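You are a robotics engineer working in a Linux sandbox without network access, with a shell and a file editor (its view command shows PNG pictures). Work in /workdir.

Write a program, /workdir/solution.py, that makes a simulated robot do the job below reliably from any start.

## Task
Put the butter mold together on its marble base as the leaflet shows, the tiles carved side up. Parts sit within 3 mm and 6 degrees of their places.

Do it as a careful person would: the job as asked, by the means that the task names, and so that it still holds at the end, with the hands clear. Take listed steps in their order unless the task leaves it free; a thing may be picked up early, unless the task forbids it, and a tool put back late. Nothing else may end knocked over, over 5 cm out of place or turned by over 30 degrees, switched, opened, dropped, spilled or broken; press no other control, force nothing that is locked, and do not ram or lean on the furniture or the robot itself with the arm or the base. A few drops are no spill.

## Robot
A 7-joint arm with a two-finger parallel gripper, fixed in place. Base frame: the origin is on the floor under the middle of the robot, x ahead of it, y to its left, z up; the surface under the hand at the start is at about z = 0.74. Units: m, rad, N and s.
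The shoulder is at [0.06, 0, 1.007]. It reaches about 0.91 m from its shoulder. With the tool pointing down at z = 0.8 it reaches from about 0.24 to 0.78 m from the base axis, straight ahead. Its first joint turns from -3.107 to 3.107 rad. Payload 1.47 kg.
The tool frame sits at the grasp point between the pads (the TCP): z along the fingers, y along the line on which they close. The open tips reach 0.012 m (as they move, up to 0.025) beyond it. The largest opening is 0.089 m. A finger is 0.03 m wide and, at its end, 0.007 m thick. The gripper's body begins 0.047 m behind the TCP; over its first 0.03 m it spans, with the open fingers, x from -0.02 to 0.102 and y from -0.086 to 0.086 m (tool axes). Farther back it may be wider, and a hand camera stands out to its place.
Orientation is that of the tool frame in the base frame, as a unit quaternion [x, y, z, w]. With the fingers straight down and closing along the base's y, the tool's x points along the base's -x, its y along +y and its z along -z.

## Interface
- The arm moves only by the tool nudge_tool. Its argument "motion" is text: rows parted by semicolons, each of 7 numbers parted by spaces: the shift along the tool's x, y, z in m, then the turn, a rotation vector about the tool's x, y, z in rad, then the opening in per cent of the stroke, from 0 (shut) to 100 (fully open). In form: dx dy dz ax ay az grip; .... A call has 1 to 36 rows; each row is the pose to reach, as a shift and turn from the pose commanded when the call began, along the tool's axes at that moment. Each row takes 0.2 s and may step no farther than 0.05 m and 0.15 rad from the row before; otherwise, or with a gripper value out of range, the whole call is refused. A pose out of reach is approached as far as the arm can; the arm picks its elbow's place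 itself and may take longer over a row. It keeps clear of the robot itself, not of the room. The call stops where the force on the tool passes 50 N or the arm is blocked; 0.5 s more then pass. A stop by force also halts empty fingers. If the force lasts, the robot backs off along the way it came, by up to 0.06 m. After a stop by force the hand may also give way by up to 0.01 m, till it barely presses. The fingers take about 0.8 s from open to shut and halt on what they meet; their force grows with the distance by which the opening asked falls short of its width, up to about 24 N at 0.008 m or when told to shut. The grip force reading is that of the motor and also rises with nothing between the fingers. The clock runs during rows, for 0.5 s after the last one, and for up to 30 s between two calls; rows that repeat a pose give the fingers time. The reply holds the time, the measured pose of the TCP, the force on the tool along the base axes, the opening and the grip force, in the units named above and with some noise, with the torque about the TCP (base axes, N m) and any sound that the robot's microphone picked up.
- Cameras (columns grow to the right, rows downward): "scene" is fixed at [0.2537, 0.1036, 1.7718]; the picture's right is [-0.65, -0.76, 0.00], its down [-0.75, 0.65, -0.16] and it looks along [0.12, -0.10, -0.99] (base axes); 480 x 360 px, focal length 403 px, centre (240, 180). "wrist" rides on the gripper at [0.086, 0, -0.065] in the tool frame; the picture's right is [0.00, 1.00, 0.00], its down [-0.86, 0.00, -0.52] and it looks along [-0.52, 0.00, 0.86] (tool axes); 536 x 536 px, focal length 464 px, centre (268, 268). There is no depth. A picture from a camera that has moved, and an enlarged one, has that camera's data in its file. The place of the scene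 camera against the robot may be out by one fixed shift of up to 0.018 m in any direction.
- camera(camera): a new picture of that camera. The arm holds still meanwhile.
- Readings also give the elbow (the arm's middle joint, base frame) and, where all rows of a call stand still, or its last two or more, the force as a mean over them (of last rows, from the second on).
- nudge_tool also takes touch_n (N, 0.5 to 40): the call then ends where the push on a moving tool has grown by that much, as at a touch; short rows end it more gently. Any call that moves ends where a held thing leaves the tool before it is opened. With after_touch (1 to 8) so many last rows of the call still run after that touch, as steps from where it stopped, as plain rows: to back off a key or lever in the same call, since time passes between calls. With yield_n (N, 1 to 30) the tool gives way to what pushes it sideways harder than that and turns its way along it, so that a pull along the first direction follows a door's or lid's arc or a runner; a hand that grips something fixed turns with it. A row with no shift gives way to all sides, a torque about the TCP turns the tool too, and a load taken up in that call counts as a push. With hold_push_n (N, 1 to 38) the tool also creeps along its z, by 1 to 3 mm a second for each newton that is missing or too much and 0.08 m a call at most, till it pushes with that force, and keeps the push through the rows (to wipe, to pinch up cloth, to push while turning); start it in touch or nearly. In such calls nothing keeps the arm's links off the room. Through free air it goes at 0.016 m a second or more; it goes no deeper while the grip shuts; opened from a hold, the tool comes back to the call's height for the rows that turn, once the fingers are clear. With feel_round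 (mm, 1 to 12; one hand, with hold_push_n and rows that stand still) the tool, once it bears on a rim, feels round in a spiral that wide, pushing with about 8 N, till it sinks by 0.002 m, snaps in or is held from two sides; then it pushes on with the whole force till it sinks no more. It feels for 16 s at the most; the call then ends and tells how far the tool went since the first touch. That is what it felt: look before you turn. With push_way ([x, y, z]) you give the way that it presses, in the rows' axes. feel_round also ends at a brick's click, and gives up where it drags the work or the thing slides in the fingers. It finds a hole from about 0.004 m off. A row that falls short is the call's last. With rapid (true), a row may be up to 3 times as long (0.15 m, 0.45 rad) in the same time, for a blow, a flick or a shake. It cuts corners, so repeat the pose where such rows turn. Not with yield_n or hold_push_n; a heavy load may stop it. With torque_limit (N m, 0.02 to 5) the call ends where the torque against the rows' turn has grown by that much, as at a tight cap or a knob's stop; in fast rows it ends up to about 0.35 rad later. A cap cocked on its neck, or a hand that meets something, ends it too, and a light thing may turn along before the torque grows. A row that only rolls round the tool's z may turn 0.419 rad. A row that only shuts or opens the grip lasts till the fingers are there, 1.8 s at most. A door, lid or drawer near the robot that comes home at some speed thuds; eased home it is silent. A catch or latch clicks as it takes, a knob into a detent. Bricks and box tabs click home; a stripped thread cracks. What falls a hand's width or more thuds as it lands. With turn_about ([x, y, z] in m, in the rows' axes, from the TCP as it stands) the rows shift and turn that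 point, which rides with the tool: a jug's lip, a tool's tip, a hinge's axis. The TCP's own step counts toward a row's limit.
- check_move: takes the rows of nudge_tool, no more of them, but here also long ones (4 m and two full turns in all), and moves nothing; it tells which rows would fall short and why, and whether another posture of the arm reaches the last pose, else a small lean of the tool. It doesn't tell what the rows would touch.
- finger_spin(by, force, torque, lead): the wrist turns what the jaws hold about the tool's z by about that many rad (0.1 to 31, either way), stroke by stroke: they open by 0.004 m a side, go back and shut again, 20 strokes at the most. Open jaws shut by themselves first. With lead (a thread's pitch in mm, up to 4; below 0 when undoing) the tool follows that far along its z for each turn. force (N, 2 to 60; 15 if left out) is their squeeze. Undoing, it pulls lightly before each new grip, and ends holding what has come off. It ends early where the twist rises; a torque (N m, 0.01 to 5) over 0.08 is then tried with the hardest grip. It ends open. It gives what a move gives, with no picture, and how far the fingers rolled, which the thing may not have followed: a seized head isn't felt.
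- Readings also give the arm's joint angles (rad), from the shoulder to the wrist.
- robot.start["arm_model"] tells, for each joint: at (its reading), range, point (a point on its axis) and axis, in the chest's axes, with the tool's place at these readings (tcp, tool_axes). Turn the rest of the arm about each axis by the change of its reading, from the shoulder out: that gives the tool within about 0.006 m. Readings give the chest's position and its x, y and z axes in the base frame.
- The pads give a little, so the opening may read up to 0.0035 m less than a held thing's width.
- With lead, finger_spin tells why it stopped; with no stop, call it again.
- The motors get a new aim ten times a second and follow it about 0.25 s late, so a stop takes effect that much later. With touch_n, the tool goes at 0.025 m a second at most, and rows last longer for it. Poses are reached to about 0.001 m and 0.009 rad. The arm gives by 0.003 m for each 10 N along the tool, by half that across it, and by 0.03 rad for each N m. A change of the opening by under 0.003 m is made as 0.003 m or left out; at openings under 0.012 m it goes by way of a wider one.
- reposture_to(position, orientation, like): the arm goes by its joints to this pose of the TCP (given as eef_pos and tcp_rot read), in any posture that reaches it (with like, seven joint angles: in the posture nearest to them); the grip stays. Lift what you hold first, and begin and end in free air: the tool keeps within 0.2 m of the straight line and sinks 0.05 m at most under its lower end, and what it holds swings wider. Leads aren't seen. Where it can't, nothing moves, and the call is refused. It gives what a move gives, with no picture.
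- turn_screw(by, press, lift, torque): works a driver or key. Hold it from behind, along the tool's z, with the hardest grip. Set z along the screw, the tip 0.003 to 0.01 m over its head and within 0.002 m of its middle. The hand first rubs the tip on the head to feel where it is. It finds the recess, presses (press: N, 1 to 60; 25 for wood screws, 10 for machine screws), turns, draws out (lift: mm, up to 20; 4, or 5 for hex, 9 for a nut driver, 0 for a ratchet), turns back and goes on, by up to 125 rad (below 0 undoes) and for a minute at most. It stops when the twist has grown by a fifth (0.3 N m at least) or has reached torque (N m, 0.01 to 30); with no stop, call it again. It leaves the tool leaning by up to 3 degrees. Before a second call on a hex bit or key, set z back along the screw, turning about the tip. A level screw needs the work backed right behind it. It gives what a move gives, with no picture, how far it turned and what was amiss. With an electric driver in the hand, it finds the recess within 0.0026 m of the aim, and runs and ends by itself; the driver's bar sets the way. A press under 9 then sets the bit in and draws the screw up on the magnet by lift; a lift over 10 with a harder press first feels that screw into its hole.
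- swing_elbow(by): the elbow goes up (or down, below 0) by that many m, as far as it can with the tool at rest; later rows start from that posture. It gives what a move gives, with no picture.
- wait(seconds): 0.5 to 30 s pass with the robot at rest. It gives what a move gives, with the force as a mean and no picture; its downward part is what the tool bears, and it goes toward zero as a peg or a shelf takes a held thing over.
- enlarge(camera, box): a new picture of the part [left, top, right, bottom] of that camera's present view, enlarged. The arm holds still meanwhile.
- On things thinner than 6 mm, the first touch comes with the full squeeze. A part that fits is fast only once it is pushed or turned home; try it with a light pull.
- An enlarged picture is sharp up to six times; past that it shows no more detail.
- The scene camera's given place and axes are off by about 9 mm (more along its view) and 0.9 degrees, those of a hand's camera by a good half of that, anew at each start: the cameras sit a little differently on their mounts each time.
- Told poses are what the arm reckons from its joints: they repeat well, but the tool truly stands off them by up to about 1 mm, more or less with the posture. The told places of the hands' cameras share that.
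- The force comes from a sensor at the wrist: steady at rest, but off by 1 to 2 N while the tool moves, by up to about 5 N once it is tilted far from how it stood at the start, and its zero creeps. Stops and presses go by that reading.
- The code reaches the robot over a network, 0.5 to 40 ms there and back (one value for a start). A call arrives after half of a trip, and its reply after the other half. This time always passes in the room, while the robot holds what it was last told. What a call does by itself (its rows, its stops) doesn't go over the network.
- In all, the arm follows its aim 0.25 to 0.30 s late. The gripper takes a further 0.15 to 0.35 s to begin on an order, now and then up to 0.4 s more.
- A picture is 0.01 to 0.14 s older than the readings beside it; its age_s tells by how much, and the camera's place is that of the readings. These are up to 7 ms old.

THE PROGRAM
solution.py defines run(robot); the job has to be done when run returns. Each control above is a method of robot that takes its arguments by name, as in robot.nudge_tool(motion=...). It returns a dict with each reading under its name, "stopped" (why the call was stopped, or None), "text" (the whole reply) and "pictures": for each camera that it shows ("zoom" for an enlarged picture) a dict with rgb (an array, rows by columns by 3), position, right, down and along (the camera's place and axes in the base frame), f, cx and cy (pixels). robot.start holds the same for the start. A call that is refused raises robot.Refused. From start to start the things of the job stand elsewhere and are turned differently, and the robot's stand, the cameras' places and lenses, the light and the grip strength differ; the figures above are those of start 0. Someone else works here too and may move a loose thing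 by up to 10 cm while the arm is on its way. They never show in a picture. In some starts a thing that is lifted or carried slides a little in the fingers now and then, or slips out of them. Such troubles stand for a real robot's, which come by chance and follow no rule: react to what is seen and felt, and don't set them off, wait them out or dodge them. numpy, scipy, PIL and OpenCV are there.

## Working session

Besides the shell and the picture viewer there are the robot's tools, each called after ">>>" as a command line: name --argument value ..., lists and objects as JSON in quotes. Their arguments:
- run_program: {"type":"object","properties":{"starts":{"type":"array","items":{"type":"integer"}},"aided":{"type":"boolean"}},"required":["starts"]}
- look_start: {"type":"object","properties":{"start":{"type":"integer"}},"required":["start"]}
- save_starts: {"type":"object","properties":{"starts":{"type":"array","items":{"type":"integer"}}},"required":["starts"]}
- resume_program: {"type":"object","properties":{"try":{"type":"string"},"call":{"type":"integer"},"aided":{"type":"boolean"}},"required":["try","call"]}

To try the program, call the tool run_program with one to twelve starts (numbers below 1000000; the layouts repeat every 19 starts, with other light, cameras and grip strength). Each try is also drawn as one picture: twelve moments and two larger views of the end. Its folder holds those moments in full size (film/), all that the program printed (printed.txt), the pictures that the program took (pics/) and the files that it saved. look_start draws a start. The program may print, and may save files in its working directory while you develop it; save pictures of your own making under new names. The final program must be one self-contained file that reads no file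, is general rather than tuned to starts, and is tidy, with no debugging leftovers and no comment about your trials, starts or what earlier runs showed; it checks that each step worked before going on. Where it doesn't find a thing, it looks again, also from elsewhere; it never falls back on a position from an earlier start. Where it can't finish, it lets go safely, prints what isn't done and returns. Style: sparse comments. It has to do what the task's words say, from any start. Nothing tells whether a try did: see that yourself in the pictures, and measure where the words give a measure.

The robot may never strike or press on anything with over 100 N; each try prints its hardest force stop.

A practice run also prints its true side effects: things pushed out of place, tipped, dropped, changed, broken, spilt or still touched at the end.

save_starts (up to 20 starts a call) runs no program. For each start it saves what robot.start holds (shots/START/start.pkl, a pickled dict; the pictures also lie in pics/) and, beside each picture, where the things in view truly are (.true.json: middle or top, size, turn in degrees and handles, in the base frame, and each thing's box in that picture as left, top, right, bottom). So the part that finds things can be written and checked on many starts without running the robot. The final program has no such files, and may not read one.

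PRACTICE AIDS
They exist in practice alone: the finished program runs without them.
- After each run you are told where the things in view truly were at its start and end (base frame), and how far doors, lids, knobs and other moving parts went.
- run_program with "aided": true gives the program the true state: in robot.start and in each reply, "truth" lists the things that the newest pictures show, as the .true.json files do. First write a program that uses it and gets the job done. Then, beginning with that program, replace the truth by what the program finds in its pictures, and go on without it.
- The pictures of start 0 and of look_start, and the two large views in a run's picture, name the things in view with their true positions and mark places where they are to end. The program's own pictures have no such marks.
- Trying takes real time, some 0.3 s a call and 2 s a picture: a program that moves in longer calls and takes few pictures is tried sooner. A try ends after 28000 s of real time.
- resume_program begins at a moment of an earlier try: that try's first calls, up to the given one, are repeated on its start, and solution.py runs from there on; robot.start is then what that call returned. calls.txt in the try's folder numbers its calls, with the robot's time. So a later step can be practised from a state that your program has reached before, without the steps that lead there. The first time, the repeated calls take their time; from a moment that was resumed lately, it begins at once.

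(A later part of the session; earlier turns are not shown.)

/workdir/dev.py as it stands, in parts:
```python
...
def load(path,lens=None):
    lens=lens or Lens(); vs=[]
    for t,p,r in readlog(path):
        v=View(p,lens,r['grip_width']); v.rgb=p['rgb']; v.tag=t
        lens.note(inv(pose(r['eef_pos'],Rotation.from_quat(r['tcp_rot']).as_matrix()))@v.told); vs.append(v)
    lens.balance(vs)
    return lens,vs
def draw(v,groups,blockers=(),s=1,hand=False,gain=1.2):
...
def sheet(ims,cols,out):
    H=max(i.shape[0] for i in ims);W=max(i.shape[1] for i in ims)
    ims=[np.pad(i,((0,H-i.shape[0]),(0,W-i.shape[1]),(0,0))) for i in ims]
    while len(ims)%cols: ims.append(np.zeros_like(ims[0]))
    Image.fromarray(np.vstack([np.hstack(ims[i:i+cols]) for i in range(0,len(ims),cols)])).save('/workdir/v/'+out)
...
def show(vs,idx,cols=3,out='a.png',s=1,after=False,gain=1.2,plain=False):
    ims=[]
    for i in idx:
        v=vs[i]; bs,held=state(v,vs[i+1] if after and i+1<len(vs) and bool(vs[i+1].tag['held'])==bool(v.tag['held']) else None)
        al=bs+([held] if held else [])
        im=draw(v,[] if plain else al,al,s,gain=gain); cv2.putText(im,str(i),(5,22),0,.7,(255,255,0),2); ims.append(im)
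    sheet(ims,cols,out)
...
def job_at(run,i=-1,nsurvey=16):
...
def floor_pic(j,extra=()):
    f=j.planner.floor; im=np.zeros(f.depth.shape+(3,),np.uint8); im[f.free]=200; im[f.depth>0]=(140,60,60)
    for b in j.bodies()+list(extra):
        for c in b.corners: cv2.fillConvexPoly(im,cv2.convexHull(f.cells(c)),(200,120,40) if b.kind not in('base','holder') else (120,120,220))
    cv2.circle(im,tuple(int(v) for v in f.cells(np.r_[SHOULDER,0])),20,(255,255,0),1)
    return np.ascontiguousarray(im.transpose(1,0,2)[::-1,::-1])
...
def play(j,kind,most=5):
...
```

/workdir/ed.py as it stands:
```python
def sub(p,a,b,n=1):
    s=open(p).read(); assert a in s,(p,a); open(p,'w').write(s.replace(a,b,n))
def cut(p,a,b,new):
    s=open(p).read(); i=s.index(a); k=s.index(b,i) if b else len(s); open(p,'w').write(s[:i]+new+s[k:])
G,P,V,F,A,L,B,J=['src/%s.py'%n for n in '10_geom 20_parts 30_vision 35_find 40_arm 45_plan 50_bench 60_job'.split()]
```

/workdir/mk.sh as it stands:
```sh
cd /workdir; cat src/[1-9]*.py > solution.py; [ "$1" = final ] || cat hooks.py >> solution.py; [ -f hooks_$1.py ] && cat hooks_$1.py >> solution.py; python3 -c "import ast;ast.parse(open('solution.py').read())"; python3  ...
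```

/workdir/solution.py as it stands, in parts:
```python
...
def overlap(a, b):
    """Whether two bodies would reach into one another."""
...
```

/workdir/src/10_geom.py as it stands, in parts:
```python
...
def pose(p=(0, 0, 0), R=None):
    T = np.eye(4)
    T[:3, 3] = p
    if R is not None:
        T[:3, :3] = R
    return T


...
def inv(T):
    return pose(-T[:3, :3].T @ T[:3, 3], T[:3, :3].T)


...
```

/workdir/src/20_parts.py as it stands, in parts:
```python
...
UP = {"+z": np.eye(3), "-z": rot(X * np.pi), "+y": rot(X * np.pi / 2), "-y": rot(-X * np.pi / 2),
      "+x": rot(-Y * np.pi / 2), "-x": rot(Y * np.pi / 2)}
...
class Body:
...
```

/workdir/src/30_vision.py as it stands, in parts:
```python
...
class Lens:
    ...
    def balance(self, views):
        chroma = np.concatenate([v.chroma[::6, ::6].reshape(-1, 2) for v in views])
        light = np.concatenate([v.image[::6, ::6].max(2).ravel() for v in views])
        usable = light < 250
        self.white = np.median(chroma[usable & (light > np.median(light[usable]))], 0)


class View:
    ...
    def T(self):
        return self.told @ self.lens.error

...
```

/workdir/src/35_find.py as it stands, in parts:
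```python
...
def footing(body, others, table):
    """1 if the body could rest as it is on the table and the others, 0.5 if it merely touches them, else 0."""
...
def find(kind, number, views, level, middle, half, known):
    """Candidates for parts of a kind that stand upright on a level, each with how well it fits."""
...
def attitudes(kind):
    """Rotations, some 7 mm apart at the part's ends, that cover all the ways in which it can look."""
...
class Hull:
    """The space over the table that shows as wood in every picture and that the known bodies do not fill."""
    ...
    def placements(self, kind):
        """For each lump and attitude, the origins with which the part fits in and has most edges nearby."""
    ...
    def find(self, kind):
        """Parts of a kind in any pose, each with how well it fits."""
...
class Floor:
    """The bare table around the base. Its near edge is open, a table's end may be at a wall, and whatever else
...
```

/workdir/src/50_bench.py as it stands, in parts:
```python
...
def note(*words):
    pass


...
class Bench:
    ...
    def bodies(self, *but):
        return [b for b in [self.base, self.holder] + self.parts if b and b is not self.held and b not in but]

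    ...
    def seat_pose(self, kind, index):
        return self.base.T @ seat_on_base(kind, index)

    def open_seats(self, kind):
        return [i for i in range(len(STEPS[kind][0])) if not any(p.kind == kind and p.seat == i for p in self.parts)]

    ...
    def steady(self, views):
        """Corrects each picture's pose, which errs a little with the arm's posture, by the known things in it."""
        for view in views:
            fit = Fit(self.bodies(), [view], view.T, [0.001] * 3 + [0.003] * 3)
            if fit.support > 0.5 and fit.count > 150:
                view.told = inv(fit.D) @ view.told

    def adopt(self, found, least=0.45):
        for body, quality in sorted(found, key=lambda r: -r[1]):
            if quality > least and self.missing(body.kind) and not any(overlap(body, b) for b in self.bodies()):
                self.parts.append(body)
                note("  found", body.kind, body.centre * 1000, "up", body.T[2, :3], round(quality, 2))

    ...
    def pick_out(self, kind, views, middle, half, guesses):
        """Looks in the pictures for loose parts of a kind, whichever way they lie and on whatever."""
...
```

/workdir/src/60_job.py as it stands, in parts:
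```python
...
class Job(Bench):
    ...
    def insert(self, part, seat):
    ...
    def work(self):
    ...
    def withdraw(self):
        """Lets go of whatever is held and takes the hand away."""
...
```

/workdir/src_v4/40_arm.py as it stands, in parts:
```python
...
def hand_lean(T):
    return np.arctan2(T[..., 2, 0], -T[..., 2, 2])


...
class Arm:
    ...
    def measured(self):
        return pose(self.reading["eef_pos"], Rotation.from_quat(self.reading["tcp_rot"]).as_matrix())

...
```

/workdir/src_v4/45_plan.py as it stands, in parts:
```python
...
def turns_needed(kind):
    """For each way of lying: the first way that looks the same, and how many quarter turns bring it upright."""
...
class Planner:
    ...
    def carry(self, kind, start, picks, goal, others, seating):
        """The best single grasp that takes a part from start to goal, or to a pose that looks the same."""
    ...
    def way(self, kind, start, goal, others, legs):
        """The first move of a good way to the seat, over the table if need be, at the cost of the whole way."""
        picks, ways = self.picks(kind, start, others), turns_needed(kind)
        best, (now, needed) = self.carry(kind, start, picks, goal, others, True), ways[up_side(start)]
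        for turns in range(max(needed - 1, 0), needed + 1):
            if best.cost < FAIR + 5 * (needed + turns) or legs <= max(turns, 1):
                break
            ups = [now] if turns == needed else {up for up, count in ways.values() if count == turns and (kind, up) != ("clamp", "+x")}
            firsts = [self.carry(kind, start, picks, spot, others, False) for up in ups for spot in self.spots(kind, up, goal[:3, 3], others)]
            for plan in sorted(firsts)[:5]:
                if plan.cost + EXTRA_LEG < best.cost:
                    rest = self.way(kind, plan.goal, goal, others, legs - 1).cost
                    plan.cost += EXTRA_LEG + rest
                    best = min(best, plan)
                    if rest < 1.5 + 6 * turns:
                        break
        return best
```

```bash
cd /workdir && cat src/60_job.py hooks.py hooks_mix.py; cat sm.py
```

```text
# ---------------------------------------------------------------- the job

HOVER = 0.004
TAKES_PER_PART = 7


class Job(Bench):
    # ---- picking

    def choose(self, kind):
        """The part to move next, the seat that it is meant for, and how to move it."""
        parts, seats = [p for p in self.parts if p.kind == kind and p.seat is None], self.open_seats(kind)
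        picks = {p: self.planner.picks(kind, p.T, self.bodies(p)) for p in parts}
        plans = {(p, s): self.planner.carry(kind, p.T, picks[p], self.seat_pose(kind, s), self.bodies(p), True) for p in parts for s in seats}

        def effort(pair):
            return min(plans[pair].cost, 20) + 0.3 * np.linalg.norm(pair[0].centre - self.seat_pose(kind, pair[1])[:3, 3])

        pairs = min((list(zip(parts, order)) for order in permutations(seats)), key=lambda pairs: sum(map(effort, pairs)))
        for part, seat in sorted(pairs, key=effort):
            plan = plans[part, seat]
            if plan.cost > FAIR:
                plan = self.planner.way(kind, part.T, self.seat_pose(kind, seat), self.bodies(part), 4)
            if np.isfinite(plan.cost):
                return part, seat, plan
        raise Stuck("a %s %s" % (NAMES[kind], "cannot be grasped where it lies" if parts else "was not found"))

    def confirm(self, part, view):
        """Fits a loose part to a close picture; True if it lies as the plan assumed."""
        others = self.bodies(part)
        seen, quality = settle(part, [view], others, 0.007)
        if quality < 0.7:
            tilted = settle(part, [view], others, 0.007, loose=True)
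            seen, quality = tilted if tilted[1] > quality + 0.15 else (seen, quality)
        if quality > 0.45 and part.kind == "tile":
            seen.T = carved_side_out(seen, [view], others)
        change = untwist(inv(part.T) @ seen.T)
        note("  seen", change * 1000, round(quality, 2))
        if quality <= 0.45:
            self.lose(part)
            return False
        part.T = seen.T
        return np.linalg.norm(change[:3]) < 0.005 and np.linalg.norm(change[3:]) < 0.15

    def take(self, part, plan):
        """Looks at the part again and picks it up; False if that has to be planned anew."""
        arm, grasp = self.arm, part.T @ plan.grip
        arm.opening = plan.width + plan.spare
        back = 0.15 * max(np.sin(hand_lean(grasp)), 0) * rot(Z * hand_yaw(grasp))[:, 0]
        stands = [self.off_walls(shifted(grasp, 0.09 * Z - share * back), 0.012) for share in (1, 0.7, 0.4, 0)]
        if self.travel(next(filter(self.can_stand, stands), stands[-1])):
            self.planner.failed.append(grasp)
            return False
        view = self.look()
        if not self.confirm(part, view):
            return False
        grasp = part.T @ plan.grip
        target = arm.aim_for(grasp, view.tool)
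        above = self.lifted(target)
        path = arm.between(arm.aim, above, 0.005) + arm.between(above, target, 0.005)
        stop = self.move(path, touch_n=5)
        arrived = np.linalg.norm((arm.measured() - grasp)[:3, 3]) < 0.0025
        note("  approach stopped", (stop or "")[:60], arm.force, (arm.measured() - grasp)[:3, 3] * 1000) if stop or not arrived else None
        if arrived and np.ptp(part.corners[..., 2]) < 0.007:
            self.touch_down(plan)
        if arrived and self.pinch(part, plan):
            return True
        self.planner.failed.append(grasp)
        arm.grip(max(plan.width + plan.spare, arm.width))
        self.move(self.rise(0.05))
        return False

    def touch_down(self, plan):
        """Sets the fingertips so that, as they shut, they sweep the surface on which a thin part lies."""
        arm, free = self.arm, self.arm.force[2]
        stop = self.line(shifted(arm.aim, -0.007 * Z), MM, touch_n=3)
        note("  touch down", bool(stop), arm.force, arm.measured()[2, 3] * 1000)
        arm.unload(free)
        self.move([shifted(arm.aim, Z * MM * np.round((tip_reach(plan.width) - tip_reach(arm.width)) / MM - 0.3))] * 2)

    def pinch(self, part, plan):
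        """Shuts the fingers and checks, by their opening and by sight, that they have the part."""
        self.arm.grip(0)
        if not -0.004 < self.arm.width - plan.width < 0.002:
            note("  wrong width", self.arm.width * 1000)
            return False
        square = (SHAPES[part.kind].hi[0] * 2 + SHAPES[part.kind].hi[2]) / 2
        if part.kind in BOARDS and plan.width > 0.04 and (self.arm.width > square) != (plan.width > square):
            # Only the fingers can tell a board's width from its height.
            part.T = part.T @ spun(part.kind, Y, np.pi / 2)
            note("  other edges", self.arm.width * 1000)
            return False
        view, others = self.look(), self.bodies(part)
        off = untwist(inv(part.T @ plan.grip) @ view.tool)
        body = Body(part.kind, view.tool @ twist([-off[0], 0, -off[2], 0, -off[4], 0]) @ inv(plan.grip) @ plan.turn)
        merit, hold, fit = max((self.fit_between_pads(body, view, [0], [x, 0.0004, 0.0006, 0.004, 0.006, 0.005], [2 * x, y, 0, 0, 0, 0], others)
                                for x, y in ((0.0007, 0), (0.002, 0.001), (0.01, 0.001))), key=lambda o: o[0])
        note("  pinch", round(self.arm.width * 1000, 1), fit.twist * 1000, round(merit, 2), fit.count)
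        if merit < 0.05 and fit.count > 20:
            return False
        self.grasp = self.hold = hold
        self.held, self.held_width = part, self.arm.width
        return True

    # ---- placing

    def release(self):
        self.held.T, self.held = self.arm.measured() @ self.hold, None
        self.arm.grip(self.held_width + RELEASE_SPARE)
        self.move(self.rise(0.08))
        self.arm.resume()

    def align(self, kind, seat):
        """Brings the held part just over its seat, by sight."""
        arm, entry = self.arm, STEPS[kind][1] * MM
        for _ in range(3):
            self.travel(shifted(self.seat_pose(kind, seat), Z * (entry + 0.04)) @ inv(self.hold))
            view = self.look()
            self.fit_hold(view)
            if self.fit_mold(view, 0.005):
                break
            self.find_mold()
        for step in range(4):
            want = shifted(self.seat_pose(kind, seat), Z * (entry + HOVER)) @ inv(self.hold)
            target = arm.aim_for(want, view.tool, self.hold[:3, 3])
            error = untwist(inv(arm.aim) @ target)
            note("  steer", (apply(want, self.hold[:3, 3]) - apply(view.tool, self.hold[:3, 3])) * 1000, np.degrees(rotvec(want[:3, :3] @ view.tool[:3, :3].T)))
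            if step and np.abs(target - arm.aim)[:2, 3].max() < MM / 2 and not np.any(np.abs(error[3:]) > 1e-4):
                break
            self.move(arm.between(arm.aim, target, 0.01) + [target], touch_n=5)
            if step < 2 or np.linalg.norm(error[:3]) > 0.002:
                view = self.look()
                self.fit_hold(view)
                self.fit_mold(view)
            else:
                break

    def descend(self, bottom, force):
        """Goes down till something stops the hand; returns how far it then is above the bottom."""
        left = self.arm.measured()[2, 3] - bottom
        self.line(shifted(self.arm.aim, -Z * max(left + 0.003, MM)), 0.002 if left < 0.025 else 0.003, touch_n=force)
        note("  down", round((self.arm.measured()[2, 3] - bottom) * 1000, 1), self.arm.force)
        return self.arm.measured()[2, 3] - bottom

    def rub(self, effort):
        """Moves a caught part round under a light push: in a small circle, a wider one, or a spiral."""
        arm, down = self.arm, (-self.arm.aim[2, :3]).tolist()
        before = arm.measured()
        if effort < 2:
            ring = [np.round((1.2 + effort) * rot(Z * a)[:, 0]) * MM for a in np.arange(20) * np.pi / 8]
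            self.move([shifted(arm.aim, d) for d in ring] + [arm.aim] * 2, hold_push_n=6, push_way=down)
        else:
            self.move([arm.aim] * 3, hold_push_n=8, feel_round=3, push_way=down)
        note("  felt", effort, (arm.measured() - before)[:3, 3] * 1000, arm.force, (arm.reading["stopped"] or "")[18:70])

    def lower(self, kind, seat):
        """Lets the held part down into its seat; True once it is down."""
        free, bottom = self.arm.force[2], (self.seat_pose(kind, seat) @ inv(self.hold))[2, 3]
        left, effort = self.descend(bottom, 4), 0
        while effort < 3 and left > (min(0.45 * STEPS[kind][1], 4) if effort < 2 else 4) * MM:
            self.rub(effort)
            self.arm.unload(free)
            before, left = left, self.descend(bottom, 6)
            effort += before - left < 0.004
        return left < 0.006

    def insert(self, part, seat):
        for _ in range(3):
            self.align(part.kind, seat)
            if self.lower(part.kind, seat):
                self.release()
                return self.check_seat(part, seat)
            self.find_mold()
        self.put_aside()

    def check_seat(self, part, seat):
        """Counts the part as seated if a picture shows it there."""
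        view = self.look()
        if not self.fit_mold(view):
            self.find_mold()
            view = self.around(part.centre, 0.22, 1)[0]
        T = self.seen_at_seat(part, seat, view)
        if T is None:
            self.lose(part)
        else:
            part.T, part.seat = T, seat if np.allclose(T, self.seat_pose(part.kind, seat)) else None

    def seen_at_seat(self, part, seat, view):
        """The seat's pose if the part is in it, the part's pose if it stands proud, None if it is not there."""
        ideal, others = Body(part.kind, self.seat_pose(part.kind, seat)), self.bodies(part)
        frame = upright(*ideal.centre, heading(ideal.T))
        there = Fit([ideal], [view], frame, [0.0005, 0.0005, 0.0004, 0.004, 0.004, 0.01], others, [0.0007, 0.0007, 0, 0, 0, 0])
        free = Fit([ideal], [view], frame, [0.002, 0.002, 0.006, 0.08, 0.08, 0.05], others, [0.001, 0.001, 0.007, 0, 0, 0])
        note("  seated", round(there.support, 2), there.count, "free", free.twist * 1000, round(free.support, 2))
        proud = free.twist[2] > 2 * MM or free.twist[2] > 0.6 * MM and np.linalg.norm(free.twist[3:5]) > 0.04
        if proud and free.support > max(there.support + 0.15, 0.6):
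            return free.D @ ideal.T
        return ideal.T if there.support > 0.4 or there.count < 30 else None

    def set_down(self, goal):
        part = self.held
        self.travel(goal @ inv(self.hold))
        view = self.look()
        self.fit_hold(view)
        target = self.arm.aim_for(goal @ inv(self.hold), view.tool, self.hold[:3, 3])
        above = shifted(target, Z * (self.arm.aim[2, 3] - target[2, 3]))
        self.line(above, 0.01)
        stop = self.line(shifted(target, 0.01 * Z), 0.005, touch_n=4) or self.line(shifted(target, -0.015 * Z), 0.002, touch_n=3)
        note("  set down", bool(stop), (self.arm.measured() - target)[:3, 3] * 1000, self.arm.force)
        self.release()
        part.T = at_rest(part, self.table)

    def put_aside(self):
        """Stands the held part on the table, as it hangs in the hand."""
        part, T = self.held, self.arm.measured() @ self.hold
        spots = list(self.planner.spots(part.kind, up_side(T), T[:3, 3], self.bodies())) or [part.T]
        self.set_down(min(spots, key=lambda S: min(self.planner.posture(S @ inv(self.hold)), 50) + np.linalg.norm(untwist(inv(T) @ S))
                          + self.planner.overhang(self.envelope(S @ inv(self.hold))) / 0.003))

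    def step(self, kind):
        part, seat, plan = self.choose(kind)
        note(kind, part.centre * 1000, "seat", seat if plan.seating else None, "cost %.1f" % plan.cost, "lean %.0f > %.0f" % tuple(np.degrees([hand_lean(part.T @ plan.grip), hand_lean(plan.goal @ inv(plan.turn) @ plan.grip)])), up_side(part.T), up_side(plan.goal), "w%.0f" % (plan.width * 1000),
             "t", self.arm.reading["time"])
        try:
            if self.take(part, plan):
                self.insert(part, seat) if plan.seating else self.set_down(plan.goal)
        except Slipped:
            back = Body(kind, part.T)
            part.T, self.held = self.arm.measured() @ self.hold, None
            note("  SLIPPED", part.centre * 1000)
            self.lose(part, [back])

    def work(self):
        self.survey()
        for kind in STEPS:
            self.hunt(kind)
        for kind in STEPS:
            for _ in range(TAKES_PER_PART * len(STEPS[kind][0])):
                if self.open_seats(kind):
                    self.step(kind)
            if self.open_seats(kind):
                raise Stuck("a %s would not go in" % NAMES[kind])
        self.inspect()

    def inspect(self):
        """A last look at the whole mold."""
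        for view in self.around(self.base.centre + 0.04 * Z, 0.3, 1):
            if not self.fit_mold(view):
                print("The finished mold does not look as it should.")

    def withdraw(self):
        """Lets go of whatever is held and takes the hand away."""
        try:
            if self.held:
                self.put_aside()
        except Slipped:
            self.held = None
        self.move(self.rise(0.05) or [self.arm.aim])


def run(robot):
    job = Job(robot)
    try:
        job.work()
    except (Stuck, robot.Refused) as trouble:
        left = ["%d x %s" % (len(job.open_seats(kind)), NAMES[kind]) for kind in STEPS if job.open_seats(kind)]
        print("Not finished, because %s. Still to be placed: %s." % (trouble, ", ".join(left)))
    job.withdraw()


import pickle as _pk, time as _time
np.set_printoptions(precision=1, suppress=True, linewidth=200)
_LOG = []
_LF = open("log.pkl", "wb")
_T = {"cam": 0.0, "move": 0.0, "n": 0}
_NOTES = open("notes.txt", "w")
def note(*words):
    print("[%d]" % (len(_LOG) - 1), *words, file=_NOTES, flush=True)
def _look(self):
    t0 = _time.time()
    p = self.robot.camera(camera="wrist")["pictures"]["wrist"]
    _T["cam"] += _time.time() - t0
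    view = View(p, self.lens, self.arm.width)
    self.lens.note(inv(self.arm.measured()) @ view.told)
    _LOG.append(0)
    _pk.dump((dict(err=self.lens.error, mount=self.lens.mount, bodies=[(b.kind, b.T.copy(), b.seat) for b in self.bodies()], held=self.held and (self.held.kind, self.hold.copy())), p, {k: v for k, v in self.arm.reading.items() if k not in ("pictures", "text")}), _LF)
    _LF.flush()
    view.n = len(_LOG) - 1
    return view
Bench.look = _look
_send = Arm.send
def _timed(self, *a, **k):
    t0 = _time.time()
    r = _send(self, *a, **k)
    _T["move"] += _time.time() - t0
    _T["n"] += 1
    _T["sim"] = self.reading["time"]
    return r
Arm.send = _timed
_run = run
def run(robot):
    t0 = _time.time()
    _pk.dump(dict(robot.start), open("start.pkl", "wb"))
    try:
        _run(robot)
    finally:
        note("wall", round(_time.time() - t0), {k: round(v) for k, v in _T.items()}, "MB", __import__("resource").getrusage(0).ru_maxrss // 1024)


_move = Bench.move
_D = {"rng": None, "n": {}, "last": None}
def _dropping(self, path, **options):
    if _D["rng"] is None:
        _D["rng"] = np.random.default_rng(int(abs(self.base.T[0, 3] if self.base else 0) * 1e7) + int(abs(self.robot.start["eef_pos"][0]) * 1e5) + int(np.asarray(self.robot.start["pictures"]["wrist"]["rgb"]).sum()))
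    rng = _D["rng"]
    if self.held and not options and len(path) > 8 and _D["last"] is not self.grasp:
        _D["last"] = self.grasp
        kind = self.held.kind
        if sum(_D["n"].values()) < DROPS and not _D["n"].get(kind) and rng.random() < ODDS[kind]:
            _D["n"][kind] = 1
            k = int(rng.integers(2, 9) if rng.random() < 0.7 else rng.integers(4, len(path)))
            self.arm.send(path[:k])
            self.arm.opening = self.held_width + 0.012
            self.arm.send((path[k:] + path[-1:] * 3)[:3])
            self.arm.grip(0)
            note("  DROPPED", k, len(path))
            raise Slipped
    return _move(self, path, **options)
Bench.move = _dropping
DROPS, ODDS = 3, {"tile": 0.2, "side": 0.25, "end": 0.5, "divider": 0.6, "clamp": 0.5, "presser": 0.6}


_align = Job.align
_B = {"n": 0, "rng": np.random.default_rng()}
def _shaken(self, kind, seat):
    _B["n"] += 1
    if _B["rng"].random() < (0.05 if kind != "presser" else 0.5):
        _B["p"] = _B.get("p", 0) + (kind == "presser")
        a, r = _B["rng"].uniform(0, 6.28), _B["rng"].uniform(0.02, 0.1)
        true = self.base.T.copy()
        self.place_mold(upright(*true[:3, 3] + r * np.array([np.cos(a), np.sin(a), 0]), heading(true) + _B["rng"].normal() * 0.15))
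        note("  SHAKEN", untwist(inv(true) @ self.base.T) * 1000)
        _align(self, kind, seat)
        note("  AFTER", untwist(inv(true) @ self.base.T) * 1000)
    else:
        _align(self, kind, seat)
Job.align = _shaken
import sys,re,glob,os
for d in sorted(glob.glob('runs/%s_start*'%sys.argv[1]),key=os.path.getmtime):
    if len(sys.argv)>2 and d.split('start')[1] not in sys.argv[2:]: continue
    L=open(d+'/notes.txt').read().splitlines() if os.path.exists(d+'/notes.txt') else []
    out=[];felt=[];cur='';n=0;started=False;mins={}
    for l in L:
        t=re.sub(r'\s+',' ',l); w=t.split(' ')
        if len(w)<2: continue
        k=w[1]; num=lambda x:[float(v) for v in re.findall(r'-?\d+\.\d*|-?\d+',x)]
        if k in('tile','side','end','divider','clamp','presser'):
            cur=k;n+=1;started=True
            if 'seat None' in t or not re.search(r'lean -?[0-9] > -?[0-9] ',t): out.append(t)
        elif k=='felt': felt.append(cur[:3])
        elif k in('steer','down','lens'): pass
        elif k=='SLIPPED' or k=='hunt' and w[3]=='0' or k=='set' and w[3]=='True' and abs(num(t)[3])<2.5: pass
        elif k=='elbow': mins['elbow']=mins.get('elbow',0)+1
        elif k=='found':
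            if started or float(w[-1])<0.55: out.append(t)
        elif k=='seen':
            q=float(w[-1]); mins['seen']=min(mins.get('seen',1),q)
            if q<0.55 or max(map(abs,num(t)[1:4]))>3: out.append(cur+t)
        elif k=='pinch':
            q=float(w[-2]); mins['pinch']=min(mins.get('pinch',1),q)
            if q<0.45 or abs(num(t)[2])>2: out.append(cur+t)
        elif k=='seated':
            q=float(w[2]); mins['seat']=min(mins.get('seat',1),q)
            if q<0.65 or float(w[-1])>q+0.15: out.append(cur+t)
        elif k=='mold':
            q=float(w[-2]); mins['mold']=min(mins.get('mold',1),q)
            if q<0.5: out.append(cur+t)
        elif k=='hold':
            if float(w[-2])<0.45 or max(map(abs,num(t)[3:6]))>3 or abs(num(t)[7])>60: out.append(cur+t)
        elif k=='wall': mins['wall']=w[2]+' MB'+w[-1]
        else: out.append(cur+t[:170])
    pr=open(d+'/printed.txt').read().strip()
    print('==',d[5:],'takes',n,'felt',','.join(felt),' '.join('%s %s'%kv for kv in mins.items()),pr[-400:])
    for o in out[:int(os.environ.get('N',14))]: print('   ',o)
```

```bash
cd /workdir && cp -r src src_v5 && grep -n "" runs/023_start99/notes.txt | tail -40 | cut -c1-200; cat > /tmp/t1.py <<'E'
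exec(open('/workdir/dev.py').read())
j,vs=job_at('023_start99',112)
print([(b.kind,b.seat) for b in j.parts])
show(vs,[109,110,111,112],2,plain=True)
E
python3 /tmp/t1.py
```

```text
157:[108]   hunt presser 0 [0.5 0.2 1. ]
158:[108]   elbow [ 0.9 -0.3 -0.7  2.3 -0.1  1.   2.1] [ 0.2 -0.3  0.   2.2  0.2  1.1  2. ]
159:[112]   hunt presser 1 [0.5 0.2 1. ]
160:[116]   REFUSED it found no way there; nothing moved
161:[116]   elbow [-0.4 -1.4 -0.5  2.8 -1.1  1.1  0.8] [-0.4 -1.3 -0.5  2.6 -1.   1.1  0.7]
162:[117]   REFUSED it found no way there; nothing moved
163:[117]   elbow [-0.3 -1.2 -0.5  2.6 -0.7  1.4  0.7] [-0.3 -1.2 -0.5  2.5 -0.7  1.5  0.7]
164:[122]   elbow [ 0.9 -0.2 -0.7  2.  -0.2  1.3  0.1] [ 0.2 -0.2  0.   1.8  0.   1.4 -0. ]
165:[124]   hunt presser 2 [0.5 0.2 1. ]
166:[126]   elbow [-0.   0.1  0.6  2.  -0.1  0.9 -0.1] [ 0.3  0.1  0.2  2.   0.   1.  -0.2]
167:[129]   hunt presser 3 [0.5 0.2 1. ]
168:[141]   found presser [519.9 192.7 768.4] up [-0. -0.  1.] 0.47
169:[141] presser [519.9 192.7 768.4] seat 0 cost 0.1 lean -0 > -0 +z +z w22 t 830.6
170:[142]   seen [-1.5 -0.4  0.5  0.2 -1.6 -3.2] 0.29
171:[142]   hunt presser 0 [0.5 0.2 0.8]
172:[145]   elbow [ 0.8 -0.2 -0.6  2.3  0.   1.   2.1] [ 0.1 -0.2  0.   2.2  0.2  1.1  2. ]
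173:[146]   hunt presser 1 [0.5 0.2 0.8]
174:[150]   REFUSED it found no way there; nothing moved
175:[150]   elbow [-0.4 -1.4 -0.5  2.8 -1.1  1.1  0.8] [-0.4 -1.3 -0.5  2.6 -1.   1.1  0.7]
176:[151]   REFUSED it found no way there; nothing moved
177:[151]   elbow [-0.3 -1.2 -0.5  2.6 -0.7  1.4  0.7] [-0.3 -1.2 -0.5  2.5 -0.7  1.5  0.7]
178:[156]   elbow [ 1.  -0.2 -0.7  2.  -0.2  1.3  0.1] [ 0.2 -0.2 -0.   1.8  0.   1.4  0. ]
179:[158]   hunt presser 2 [0.5 0.2 0.8]
180:[160]   elbow [-0.1  0.2  0.5  2.  -0.1  0.9 -0.1] [ 0.4  0.1  0.   1.9  0.   1.  -0.2]
181:[163]   hunt presser 3 [0.5 0.2 0.8]
182:[175]   found presser [520.  192.8 768.5] up [-0. -0.  1.] 0.46
183:[175] presser [520.  192.8 768.5] seat 0 cost 0.1 lean -0 > -0 +z +z w22 t 1047.9
184:[176]   seen [-3.1 -1.2 -1.3  0.8  0.2 -1.3] 0.35
185:[176]   hunt presser 0 [0.5 0.2 0.8]
186:[179]   elbow [ 0.8 -0.2 -0.6  2.3  0.   1.   2.1] [ 0.1 -0.2  0.   2.2  0.1  1.1  2. ]
187:[180]   hunt presser 1 [0.5 0.2 0.8]
188:[184]   REFUSED it found no way there; nothing moved
189:[184]   elbow [-0.4 -1.4 -0.5  2.8 -1.1  1.1  0.8] [-0.4 -1.3 -0.4  2.6 -1.   1.1  0.7]
190:[185]   REFUSED it found no way there; nothing moved
191:[185]   elbow [-0.3 -1.2 -0.5  2.6 -0.7  1.4  0.7] [-0.3 -1.2 -0.5  2.5 -0.7  1.5  0.6]
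192:[190]   elbow [ 1.  -0.2 -0.7  2.  -0.2  1.3  0.1] [ 0.2 -0.2  0.   1.9  0.   1.4  0. ]
193:[192]   hunt presser 2 [0.5 0.2 0.8]
194:[194]   elbow [-0.1  0.2  0.5  2.  -0.1  0.9 -0.1] [ 0.4  0.1  0.   1.9  0.   1.  -0.2]
195:[197]   hunt presser 3 [0.5 0.2 0.8]
196:[209] wall 1739 {'cam': 112, 'move': 931, 'n': 324, 'sim': 1296} MB 427
[('side', 0), ('side', 1), ('end', 0), ('divider', 0), ('tile', 1), ('tile', 2), ('tile', 0), ('clamp', 0), ('end', 1), ('divider', 1), ('clamp', 1)]
```

View /workdir/v/a.png

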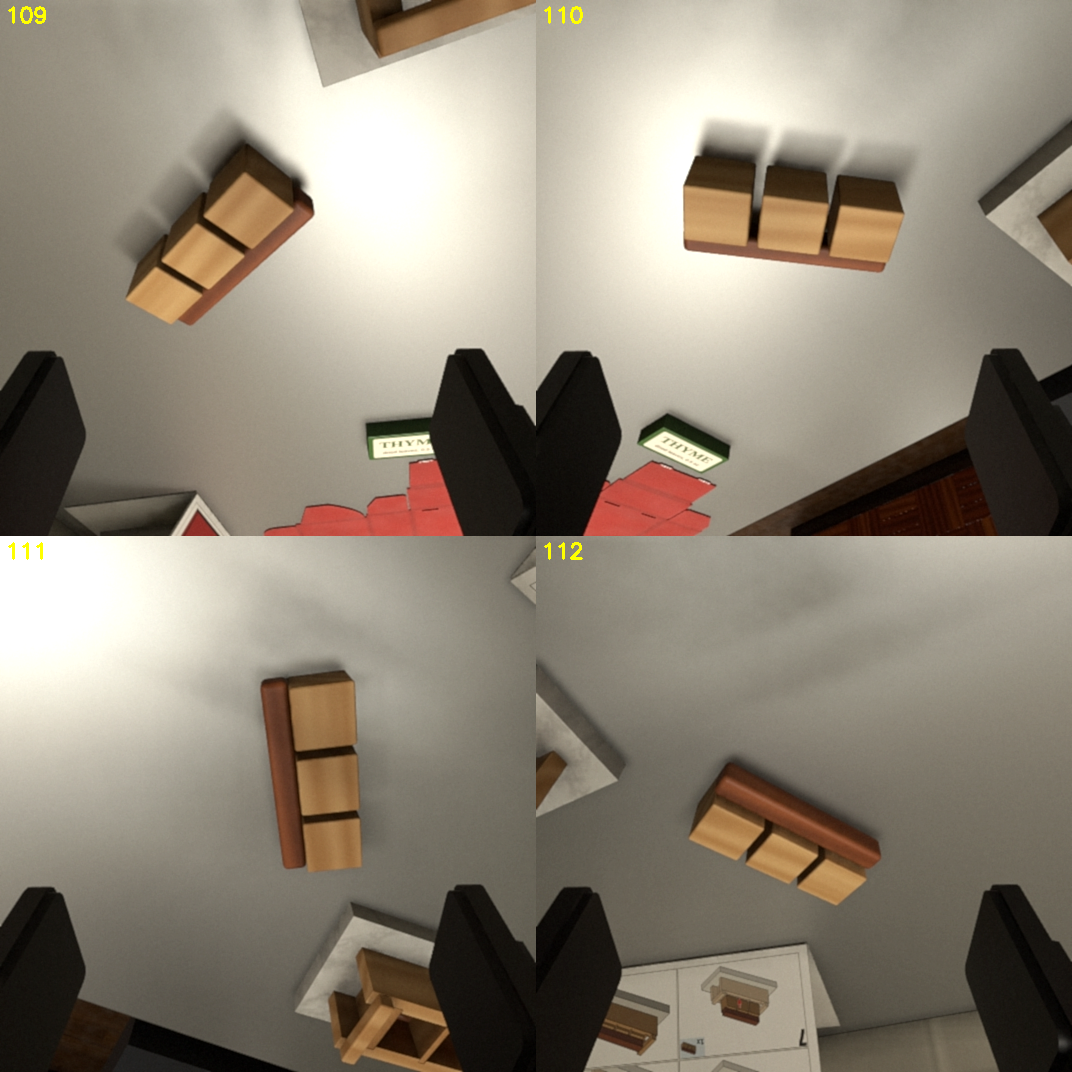

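```bash
cd /workdir && cat > /tmp/t1.py <<'E'
exec(open('/workdir/dev.py').read())
j,vs=job_at('023_start99',112)
V=vs[109:113]; j.steady(V)
mid=np.array([0.52,0.19,0.76])
t=time.time()
H=Hull(V,j.planner.floor,mid,0.2,j.bodies())
print(H.filled.sum())
P=sorted(H.placements('presser'),key=lambda p:-p[0]); print(len(P),len(attitudes('presser')))
for p in P[:10]: print(round(p[0],2),p[1][2],p[2][0]*1000)
F=H.find('presser')
for b,q in sorted(F,key=lambda r:-r[1])[:10]: print(round(q,2),b.centre*1000,b.T[2,:3],footing(b,j.bodies(),j.table))
print(time.time()-t)
for b,q in sorted(j.pick_out('presser',V,mid,0.2,()),key=lambda r:-r[1])[:5]: print(round(q,2),b.centre*1000,b.T[2,:3])
b=max(F,key=lambda r:r[1])[0]
sheet([draw(v,[b]) for v in V],2,'a.png')
E
python3 /tmp/t1.py; ls runs/023_start99; grep -i presser runs/023_start99/*.txt | grep -v notes | head
```

```text
8841
876 8448
0.79 [ 0. -1. -0.] [529.43 177.81 764.4 ]
0.77 [ 0. -1. -0.] [527.46 175.67 764.4 ]
0.77 [-0.1 -1.  -0. ] [528.7  177.32 766.12]
0.75 [-0.1 -1.  -0. ] [534.12 175.16 762.12]
0.75 [ 0.   -0.97  0.26] [528.33 179.45 752.88]
0.75 [ 0. -1. -0.] [534.8  175.71 764.4 ]
0.74 [-0.1   0.86 -0.5 ] [504.34 214.72 775.96]
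0.74 [ 0.   -0.97 -0.26] [529.98 176.97 768.3 ]
0.74 [ 0.1 -1.  -0. ] [529.64 173.95 762.73]
0.73 [ 0.   -0.97  0.26] [533.54 173.24 756.88]
0.93 [514.94 198.85 760.55] [ 0. -1. -0.] 1
0.93 [514.99 198.81 760.57] [ 0.   -1.   -0.01] 1
0.93 [514.97 198.82 760.57] [ 0.   -1.   -0.01] 1
0.93 [514.96 198.81 760.56] [ 0.   -1.   -0.01] 1
0.93 [514.98 198.81 760.57] [ 0.   -1.   -0.01] 1
0.93 [514.99 198.81 760.57] [ 0.   -1.   -0.01] 1
0.93 [514.99 198.8  760.57] [ 0.   -1.   -0.01] 1
0.93 [515.   198.77 760.52] [ 0.   -1.   -0.02] 1
0.81 [515.01 198.6  760.92] [-0.01 -1.   -0.  ] 1
0.74 [515.15 198.59 760.28] [ 0.01 -1.   -0.02] 1
19.838806867599487
0.95 [514.98 198.81 760.56] [ 0.   -1.   -0.01]
0.95 [514.98 198.81 760.56] [ 0.   -1.   -0.01]
0.95 [514.98 198.81 760.56] [ 0.   -1.   -0.01]
0.95 [514.98 198.81 760.56] [ 0.   -1.   -0.01]
0.95 [514.98 198.81 760.56] [ 0.   -1.   -0.01]
calls.txt
film
film.png
log.pkl
notes.txt
pics
printed.txt
solution.py
start.pkl
runs/023_start99/printed.txt:Not finished, because a triple presser was not found. Still to be placed: 1 x triple presser.
```

```bash
cd /workdir && sed -n 140,158p runs/023_start99/notes.txt | cut -c1-200; diff runs/023_start99/solution.py <(cat src/[1-9]*.py hooks.py hooks_mix.py) | head -60; cat > /tmp/t1.py <<'E'
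exec(open('/workdir/dev.py').read())
j,vs=job_at('023_start99',112)
V=vs[109:113]
for mid in ([0.52,0.19,0.76],[0.5,0.2,0.76],[0.47,0.17,0.76]):
  for b,q in sorted(j.pick_out('presser',V,np.array(mid),0.2,()),key=lambda r:-r[1])[:2]: print(round(q,2),b.centre*1000,b.T[2,:3],[o.kind for o in j.bodies() if overlap(b,o)])
E
python3 /tmp/t1.py
```

```text
[97]   seated 0.69 140 free [-0.3  0.1  0.4 14.4 -3.7 -2.5] 0.72
[97] presser [ 324.1 -288.3  769. ] seat 0 cost 0.1 lean 0 > 0 +z +z w22 t 562.8
[98]   seen [ 0.1  0.3  0.3 -2.2  0.2 -0. ] 0.86
[99]   pinch 22.0 [-0.7 -0.1 -0.3 -2.4  0.6  1.3] 0.88 214
[99]   SHAKEN [ 54.5 -68.4   0.    0.    0.  -46.3]
[99]   stopped: stopped in row 9: the held thing left the tool; the commanded pose is now the measured one [-0.2 -0.2  0.6] 0.0
[99]   SLIPPED [ 373.5 -226.9  874.5]
[99]   hunt presser 0 [ 0.4 -0.2  0.9]
[103]   found presser [ 322.7 -298.3  768.7] up [-0. -0.  1.] 0.95
[103] presser [ 322.7 -298.3  768.7] seat 0 cost 0.1 lean 0 > 0 +z +z w22 t 596.6
[104]   seen [-0.  -0.1  0.8 -2.1  1.8 -1.6] 0.87
[105]   pinch 22.0 [-0.4 -0.1 -0.2 -1.   1.8 -0.1] 0.85 216
[105]   SHAKEN [15.  27.3  0.   0.   0.  75. ]
[106]   mold [ 0.3  0.1 -0.1 -0.1 -0.1 -3.5] 0.11 316
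[107]   elbow [ 0.3 -0.9  0.7  2.6 -0.2  0.9  1.2] [ 1.1 -0.7  0.   2.5 -0.8  1.3  1.6]
[108]   stopped: stopped in row 10: the held thing left the tool; the commanded pose is now the measured one [-0.1  0.3  0.9] 0.0
[108]   SLIPPED [ 484.4  222.  1020.1]
[108]   hunt presser 0 [0.5 0.2 1. ]
[108]   elbow [ 0.9 -0.3 -0.7  2.3 -0.1  1.   2.1] [ 0.2 -0.3  0.   2.2  0.2  1.1  2. ]
1494a1495,1502
>         for _ in range(2):
>             self.parts, self.holder = [], None
>             self.take_stock(views)
>             self.steady(views)
>         self.planner = Planner(self.arm, Floor(views, self.table, self.base, self.bodies()))
> 
>     def take_stock(self, views):
>         """Finds the holder, the boards in it and the parts that stand on the table."""
1502c1510,1516
<         self.planner = Planner(self.arm, Floor(views, self.table, self.base, self.bodies()))
---
> 
>     def steady(self, views):
>         """Corrects each picture's pose, which errs a little with the arm's posture, by the known things in it."""
>         for view in views:
>             fit = Fit(self.bodies(), [view], view.T, [0.001] * 3 + [0.003] * 3)
>             if fit.support > 0.5 and fit.count > 150:
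>                 view.told = inv(fit.D) @ view.told
1549a1564
>             self.steady(views)
0.95 [514.98 198.81 760.56] [ 0.   -1.   -0.01] ['base']
0.95 [514.98 198.81 760.56] [ 0.   -1.   -0.01] ['base']
0.96 [514.98 198.81 760.56] [ 0.   -1.   -0.01] ['base']
0.95 [514.98 198.81 760.56] [ 0.   -1.   -0.01] ['base']
0.95 [514.98 198.81 760.56] [ 0.   -1.   -0.01] ['base']
0.95 [514.98 198.81 760.56] [ 0.   -1.   -0.01] ['base']
```

```bash
cd /workdir && tail -8 runs/023_start102/notes.txt | cut -c1-200; cat > /tmp/t1.py <<'E'
exec(open('/workdir/dev.py').read())
j,vs=job_at('023_start102',104)
V=vs[101:105]
F=j.pick_out('clamp',V,np.array([0.34,-0.166,0.76]),0.2,())
j.adopt(F)
p=j.parts[-1]; print(p.kind,p.T)
pickle.dump(p.T,open('/tmp/cl.pkl','wb'))
print(turns_needed('clamp'))
picks=j.planner.picks('clamp',p.T,j.bodies(p))
for w,sp,poses,cost,g in picks:
    print(w,sp,len(cost),cost.min() if len(cost) else None, np.unique(np.round(np.degrees(hand_lean(p.T@poses)))) if len(cost) else '')
for up in UP:
    spots=list(j.planner.spots('clamp',up,j.base.centre,j.bodies(p)))
    c=[j.planner.carry('clamp',p.T,picks,s,j.bodies(p),False) for s in spots]
    print(up,[round(x.cost,1) for x in c])
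sheet([draw(V[0],[p]),floor_pic(j)],2,'a.png')
E
python3 /tmp/t1.py
```

```text
[99]   seen [ -1.1  -0.4  -0.5  -1.5  -0.4 -10.8] 0.81
[100]   pinch 12.0 [-0.1 -0.1 -0.  -0.2  0.3 -0.8] 0.85 85
[101]   steer [  0.3  -1.  -35.9] [ 0.2  0.1 -0.2]
[102]   steer [ 0.6  0.2 -0.1] [ 0.2  0.1 -0.3]
[103]   steer [-0.2  0.9 -0.1] [ 0.2  0.1 -0.3]
[103]   down -0.3 [-0.2 -1.   0.6]
[104]   seated 0.94 140 free [  0.3   0.1   1.1   6.5 -22.9   5.5] 0.91
[104] wall 756 {'cam': 58, 'move': 449, 'n': 173, 'sim': 580} MB 382
clamp [[-0.93  0.38 -0.    0.34]
 [ 0.38  0.93  0.   -0.17]
 [ 0.    0.   -1.    0.77]
 [ 0.    0.    0.    1.  ]]
{'+z': ('+z', 0), '-z': ('-z', 2), '+y': ('+y', 1), '-y': ('+y', 1), '+x': ('+x', 1), '-x': ('+x', 1)}
0.068 0.016 2454 0.5152378546678312 [-30. -15.   0.  15.  30.  45.  60.]
0.068 0.009 2454 0.8147788989030607 [-30. -15.   0.  15.  30.  45.  60.]
0.012 0.016 3949 0.26589018896037137 [-30. -15.  -0.  15.  30.  45.  60.]
0.012 0.009 3953 0.5655236203950027 [-30. -15.  -0.  15.  30.  45.  60.]
0.012 0.016 0 None 
0.012 0.009 0 None 
+z [inf, inf, inf, inf, inf, inf, inf, inf, inf, inf, inf, inf]
-z [np.float64(0.3), np.float64(0.3), np.float64(0.3), np.float64(0.3), np.float64(0.3), np.float64(0.3), np.float64(0.3), np.float64(0.3), np.float64(0.3), np.float64(0.3), np.float64(0.3), np.float64(0.3)]
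+y [inf, inf, inf, inf, inf, inf, inf, inf, inf, inf, inf, inf]
-y [inf, inf, inf, inf, inf, inf, inf, inf, inf, inf, inf, inf]
+x [inf, inf, inf, inf, np.float64(2.1), inf, inf, inf, inf, inf, inf, inf]
-x [inf, inf, inf, inf, inf, inf, inf, inf, inf, inf, np.float64(2.1), inf]
```

View /workdir/v/a.png

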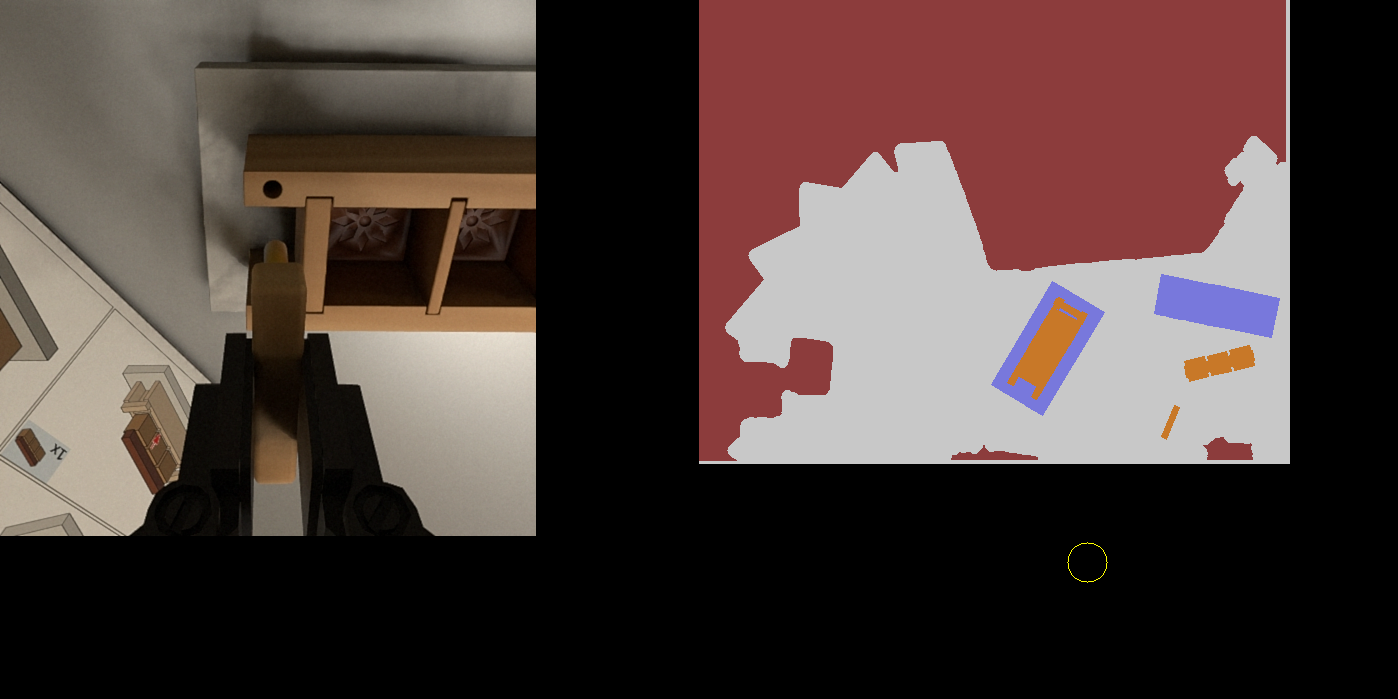

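```bash
cd /workdir && cat > /tmp/e.py <<'E'
import sys; sys.path.insert(0,'/workdir')
from ed import *
sub(L,' and (kind, up) != ("clamp", "+x")','')
E
python3 /tmp/e.py; cat > /tmp/t1.py <<'E'
exec(open('/workdir/dev.py').read())
j,vs=job_at('023_start102',104)
print([(p.kind,p.seat,np.round(p.centre*1000)) for p in j.parts])
t=time.time()
print(play(j,'clamp'),time.time()-t)
E
python3 /tmp/t1.py; tail -5 runs/023_start102/calls.txt | cut -c1-200; grep -c camera runs/023_start102/calls.txt
```

```text
[('side', 0, array([473.,  56., 787.])), ('side', 1, array([501., 103., 787.])), ('presser', None, array([ 457., -264.,  770.])), ('end', 1, array([425., 117., 787.])), ('end', 0, array([549.,  42., 787.])), ('divider', 1, array([467.,  91., 787.])), ('tile', 2, array([447., 103., 768.])), ('tile', 1, array([487.,  79., 768.])), ('tile', 0, array([528.,  55., 768.])), ('clamp', None, array([565.,  35., 808.])), ('divider', 0, array([507.,  67., 787.])), ('clamp', None, array([ 340., -166.,  755.]))]
[0.4 w12/16 0>-0 S][9.8 w12/16 -15>75 +x][6.1 w12/16 60>-30 S] 6.366018295288086
278 556.8 s nudge_tool
279 558.1 s nudge_tool
280 559.7 s nudge_tool
281 559.7 s camera
282 579.8 s nudge_tool
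105
```

```bash
cd /workdir && cat > hooks_res.py <<'E'


RUN, VIEW = "/workdir/runs/023_start102", 104
def _resumed(robot):
    f, L = open(RUN + "/log.pkl", "rb"), []
    try:
        while 1: L.append(_pk.load(f))
    except EOFError: pass
    now = dict(robot.start)
    class R:
        start = _pk.load(open(RUN + "/start.pkl", "rb"))
        def __getattr__(self, k): return getattr(robot, k)
    job = Job(R())
    lens, vs = job.lens, []
    for t, p, r in L[:16]:
        vs.append(View(p, lens, r["grip_width"]))
        lens.note(inv(pose(r["eef_pos"], Rotation.from_quat(r["tcp_rot"]).as_matrix())) @ vs[-1].told)
    lens.balance(vs[:5]); lens.error = L[-1][0]["err"]
    def setb(t):
        bs = []
        for k, T, s in t["bodies"]:
            bs.append(Body(k, T)); bs[-1].seat = s
        job.base, job.holder, job.parts = bs[0], next(b for b in bs if b.kind == "holder"), [b for b in bs if b.kind not in ("base", "holder")]
    setb(L[16][0]); job.table = job.base.T[2, 3]
    job.planner = Planner(job.arm, Floor(vs, job.table, job.base, job.bodies()))
    setb(L[VIEW][0])
    for p in job.parts:
        for s in job.open_seats(p.kind):
            if p.seat is None and np.linalg.norm(p.T[:3, 3] - job.seat_pose(p.kind, s)[:3, 3]) < 0.004: p.seat = s
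    job.arm.reading = now; job.arm.aim = job.arm.measured(); job.arm.opening = now["grip_width"]
    del L, vs
    job.survey = lambda: None
    try: job.work()
    except Stuck as e: print("STUCK", e)
    job.withdraw()
_run = _resumed
E
sh mk.sh res
```

```text
(no output)
```

>>> resume_program --try "023_start102" --call 282

```text
start 102: the program ran to its end; ended at 717 s after 61 calls; force stops 0; side effects: none; picture: runs/024_start102/film.png
truly, at the start (base frame, m): marble mold base middle [0.488, 0.079, 0.758], turned 149.0 degrees; carved tile middle [0.48, 0.233, 0.748], turned 100.0 degrees; carved tile middle [0.573, 0.341, 0.748], turned 67.0 degrees; carved tile middle [0.644, 0.339, 0.748], turned -18.0 degrees; grooved side middle [0.365, 0.387, 0.764], turned -77.0 degrees; grooved side middle [0.292, 0.095, 0.764], turned -99.0 degrees; end board middle [0.593, -0.162, 0.769], turned -101.0 degrees; end board middle [0.585, -0.202, 0.769], turned -101.0 degrees; thin divider middle [0.577, -0.241, 0.769], turned -101.0 degrees; thin divider middle [0.569, -0.28, 0.769], turned -101.0 degrees; pinned clamp middle [0.33, -0.132, 0.755], turned 94.0 degrees; pinned clamp middle [0.38, -0.28, 0.755], turned 149.0 degrees; triple presser middle [0.458, -0.265, 0.769], turned 104.0 degrees; leaflet middle [0.77, -0.013, 0.873], turned -85.0 degrees
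truly, at the end (base frame, m): marble mold base middle [0.488, 0.079, 0.758], turned 149.0 degrees; grooved side middle [0.502, 0.103, 0.786], turned -31.0 degrees; grooved side middle [0.474, 0.056, 0.786], turned 149.0 degrees; end board middle [0.551, 0.042, 0.786], turned -31.0 degrees; end board middle [0.426, 0.116, 0.786], turned -31.0 degrees; thin divider middle [0.509, 0.068, 0.786], turned 149.0 degrees; thin divider middle [0.468, 0.091, 0.786], turned -31.0 degrees; pinned clamp middle [0.412, 0.125, 0.807], turned 149.0 degrees; pinned clamp middle [0.564, 0.034, 0.807], turned -31.0 degrees; triple presser middle [0.489, 0.078, 0.804], turned 149.0 degrees; leaflet middle [0.77, -0.013, 0.873], turned -85.0 degrees
truly, parts that move: red mailer right inner wall turns from 90 (shut) to 0 (open) degrees: 0 at the start, 0 to 0 on the way, 0 at the end
```

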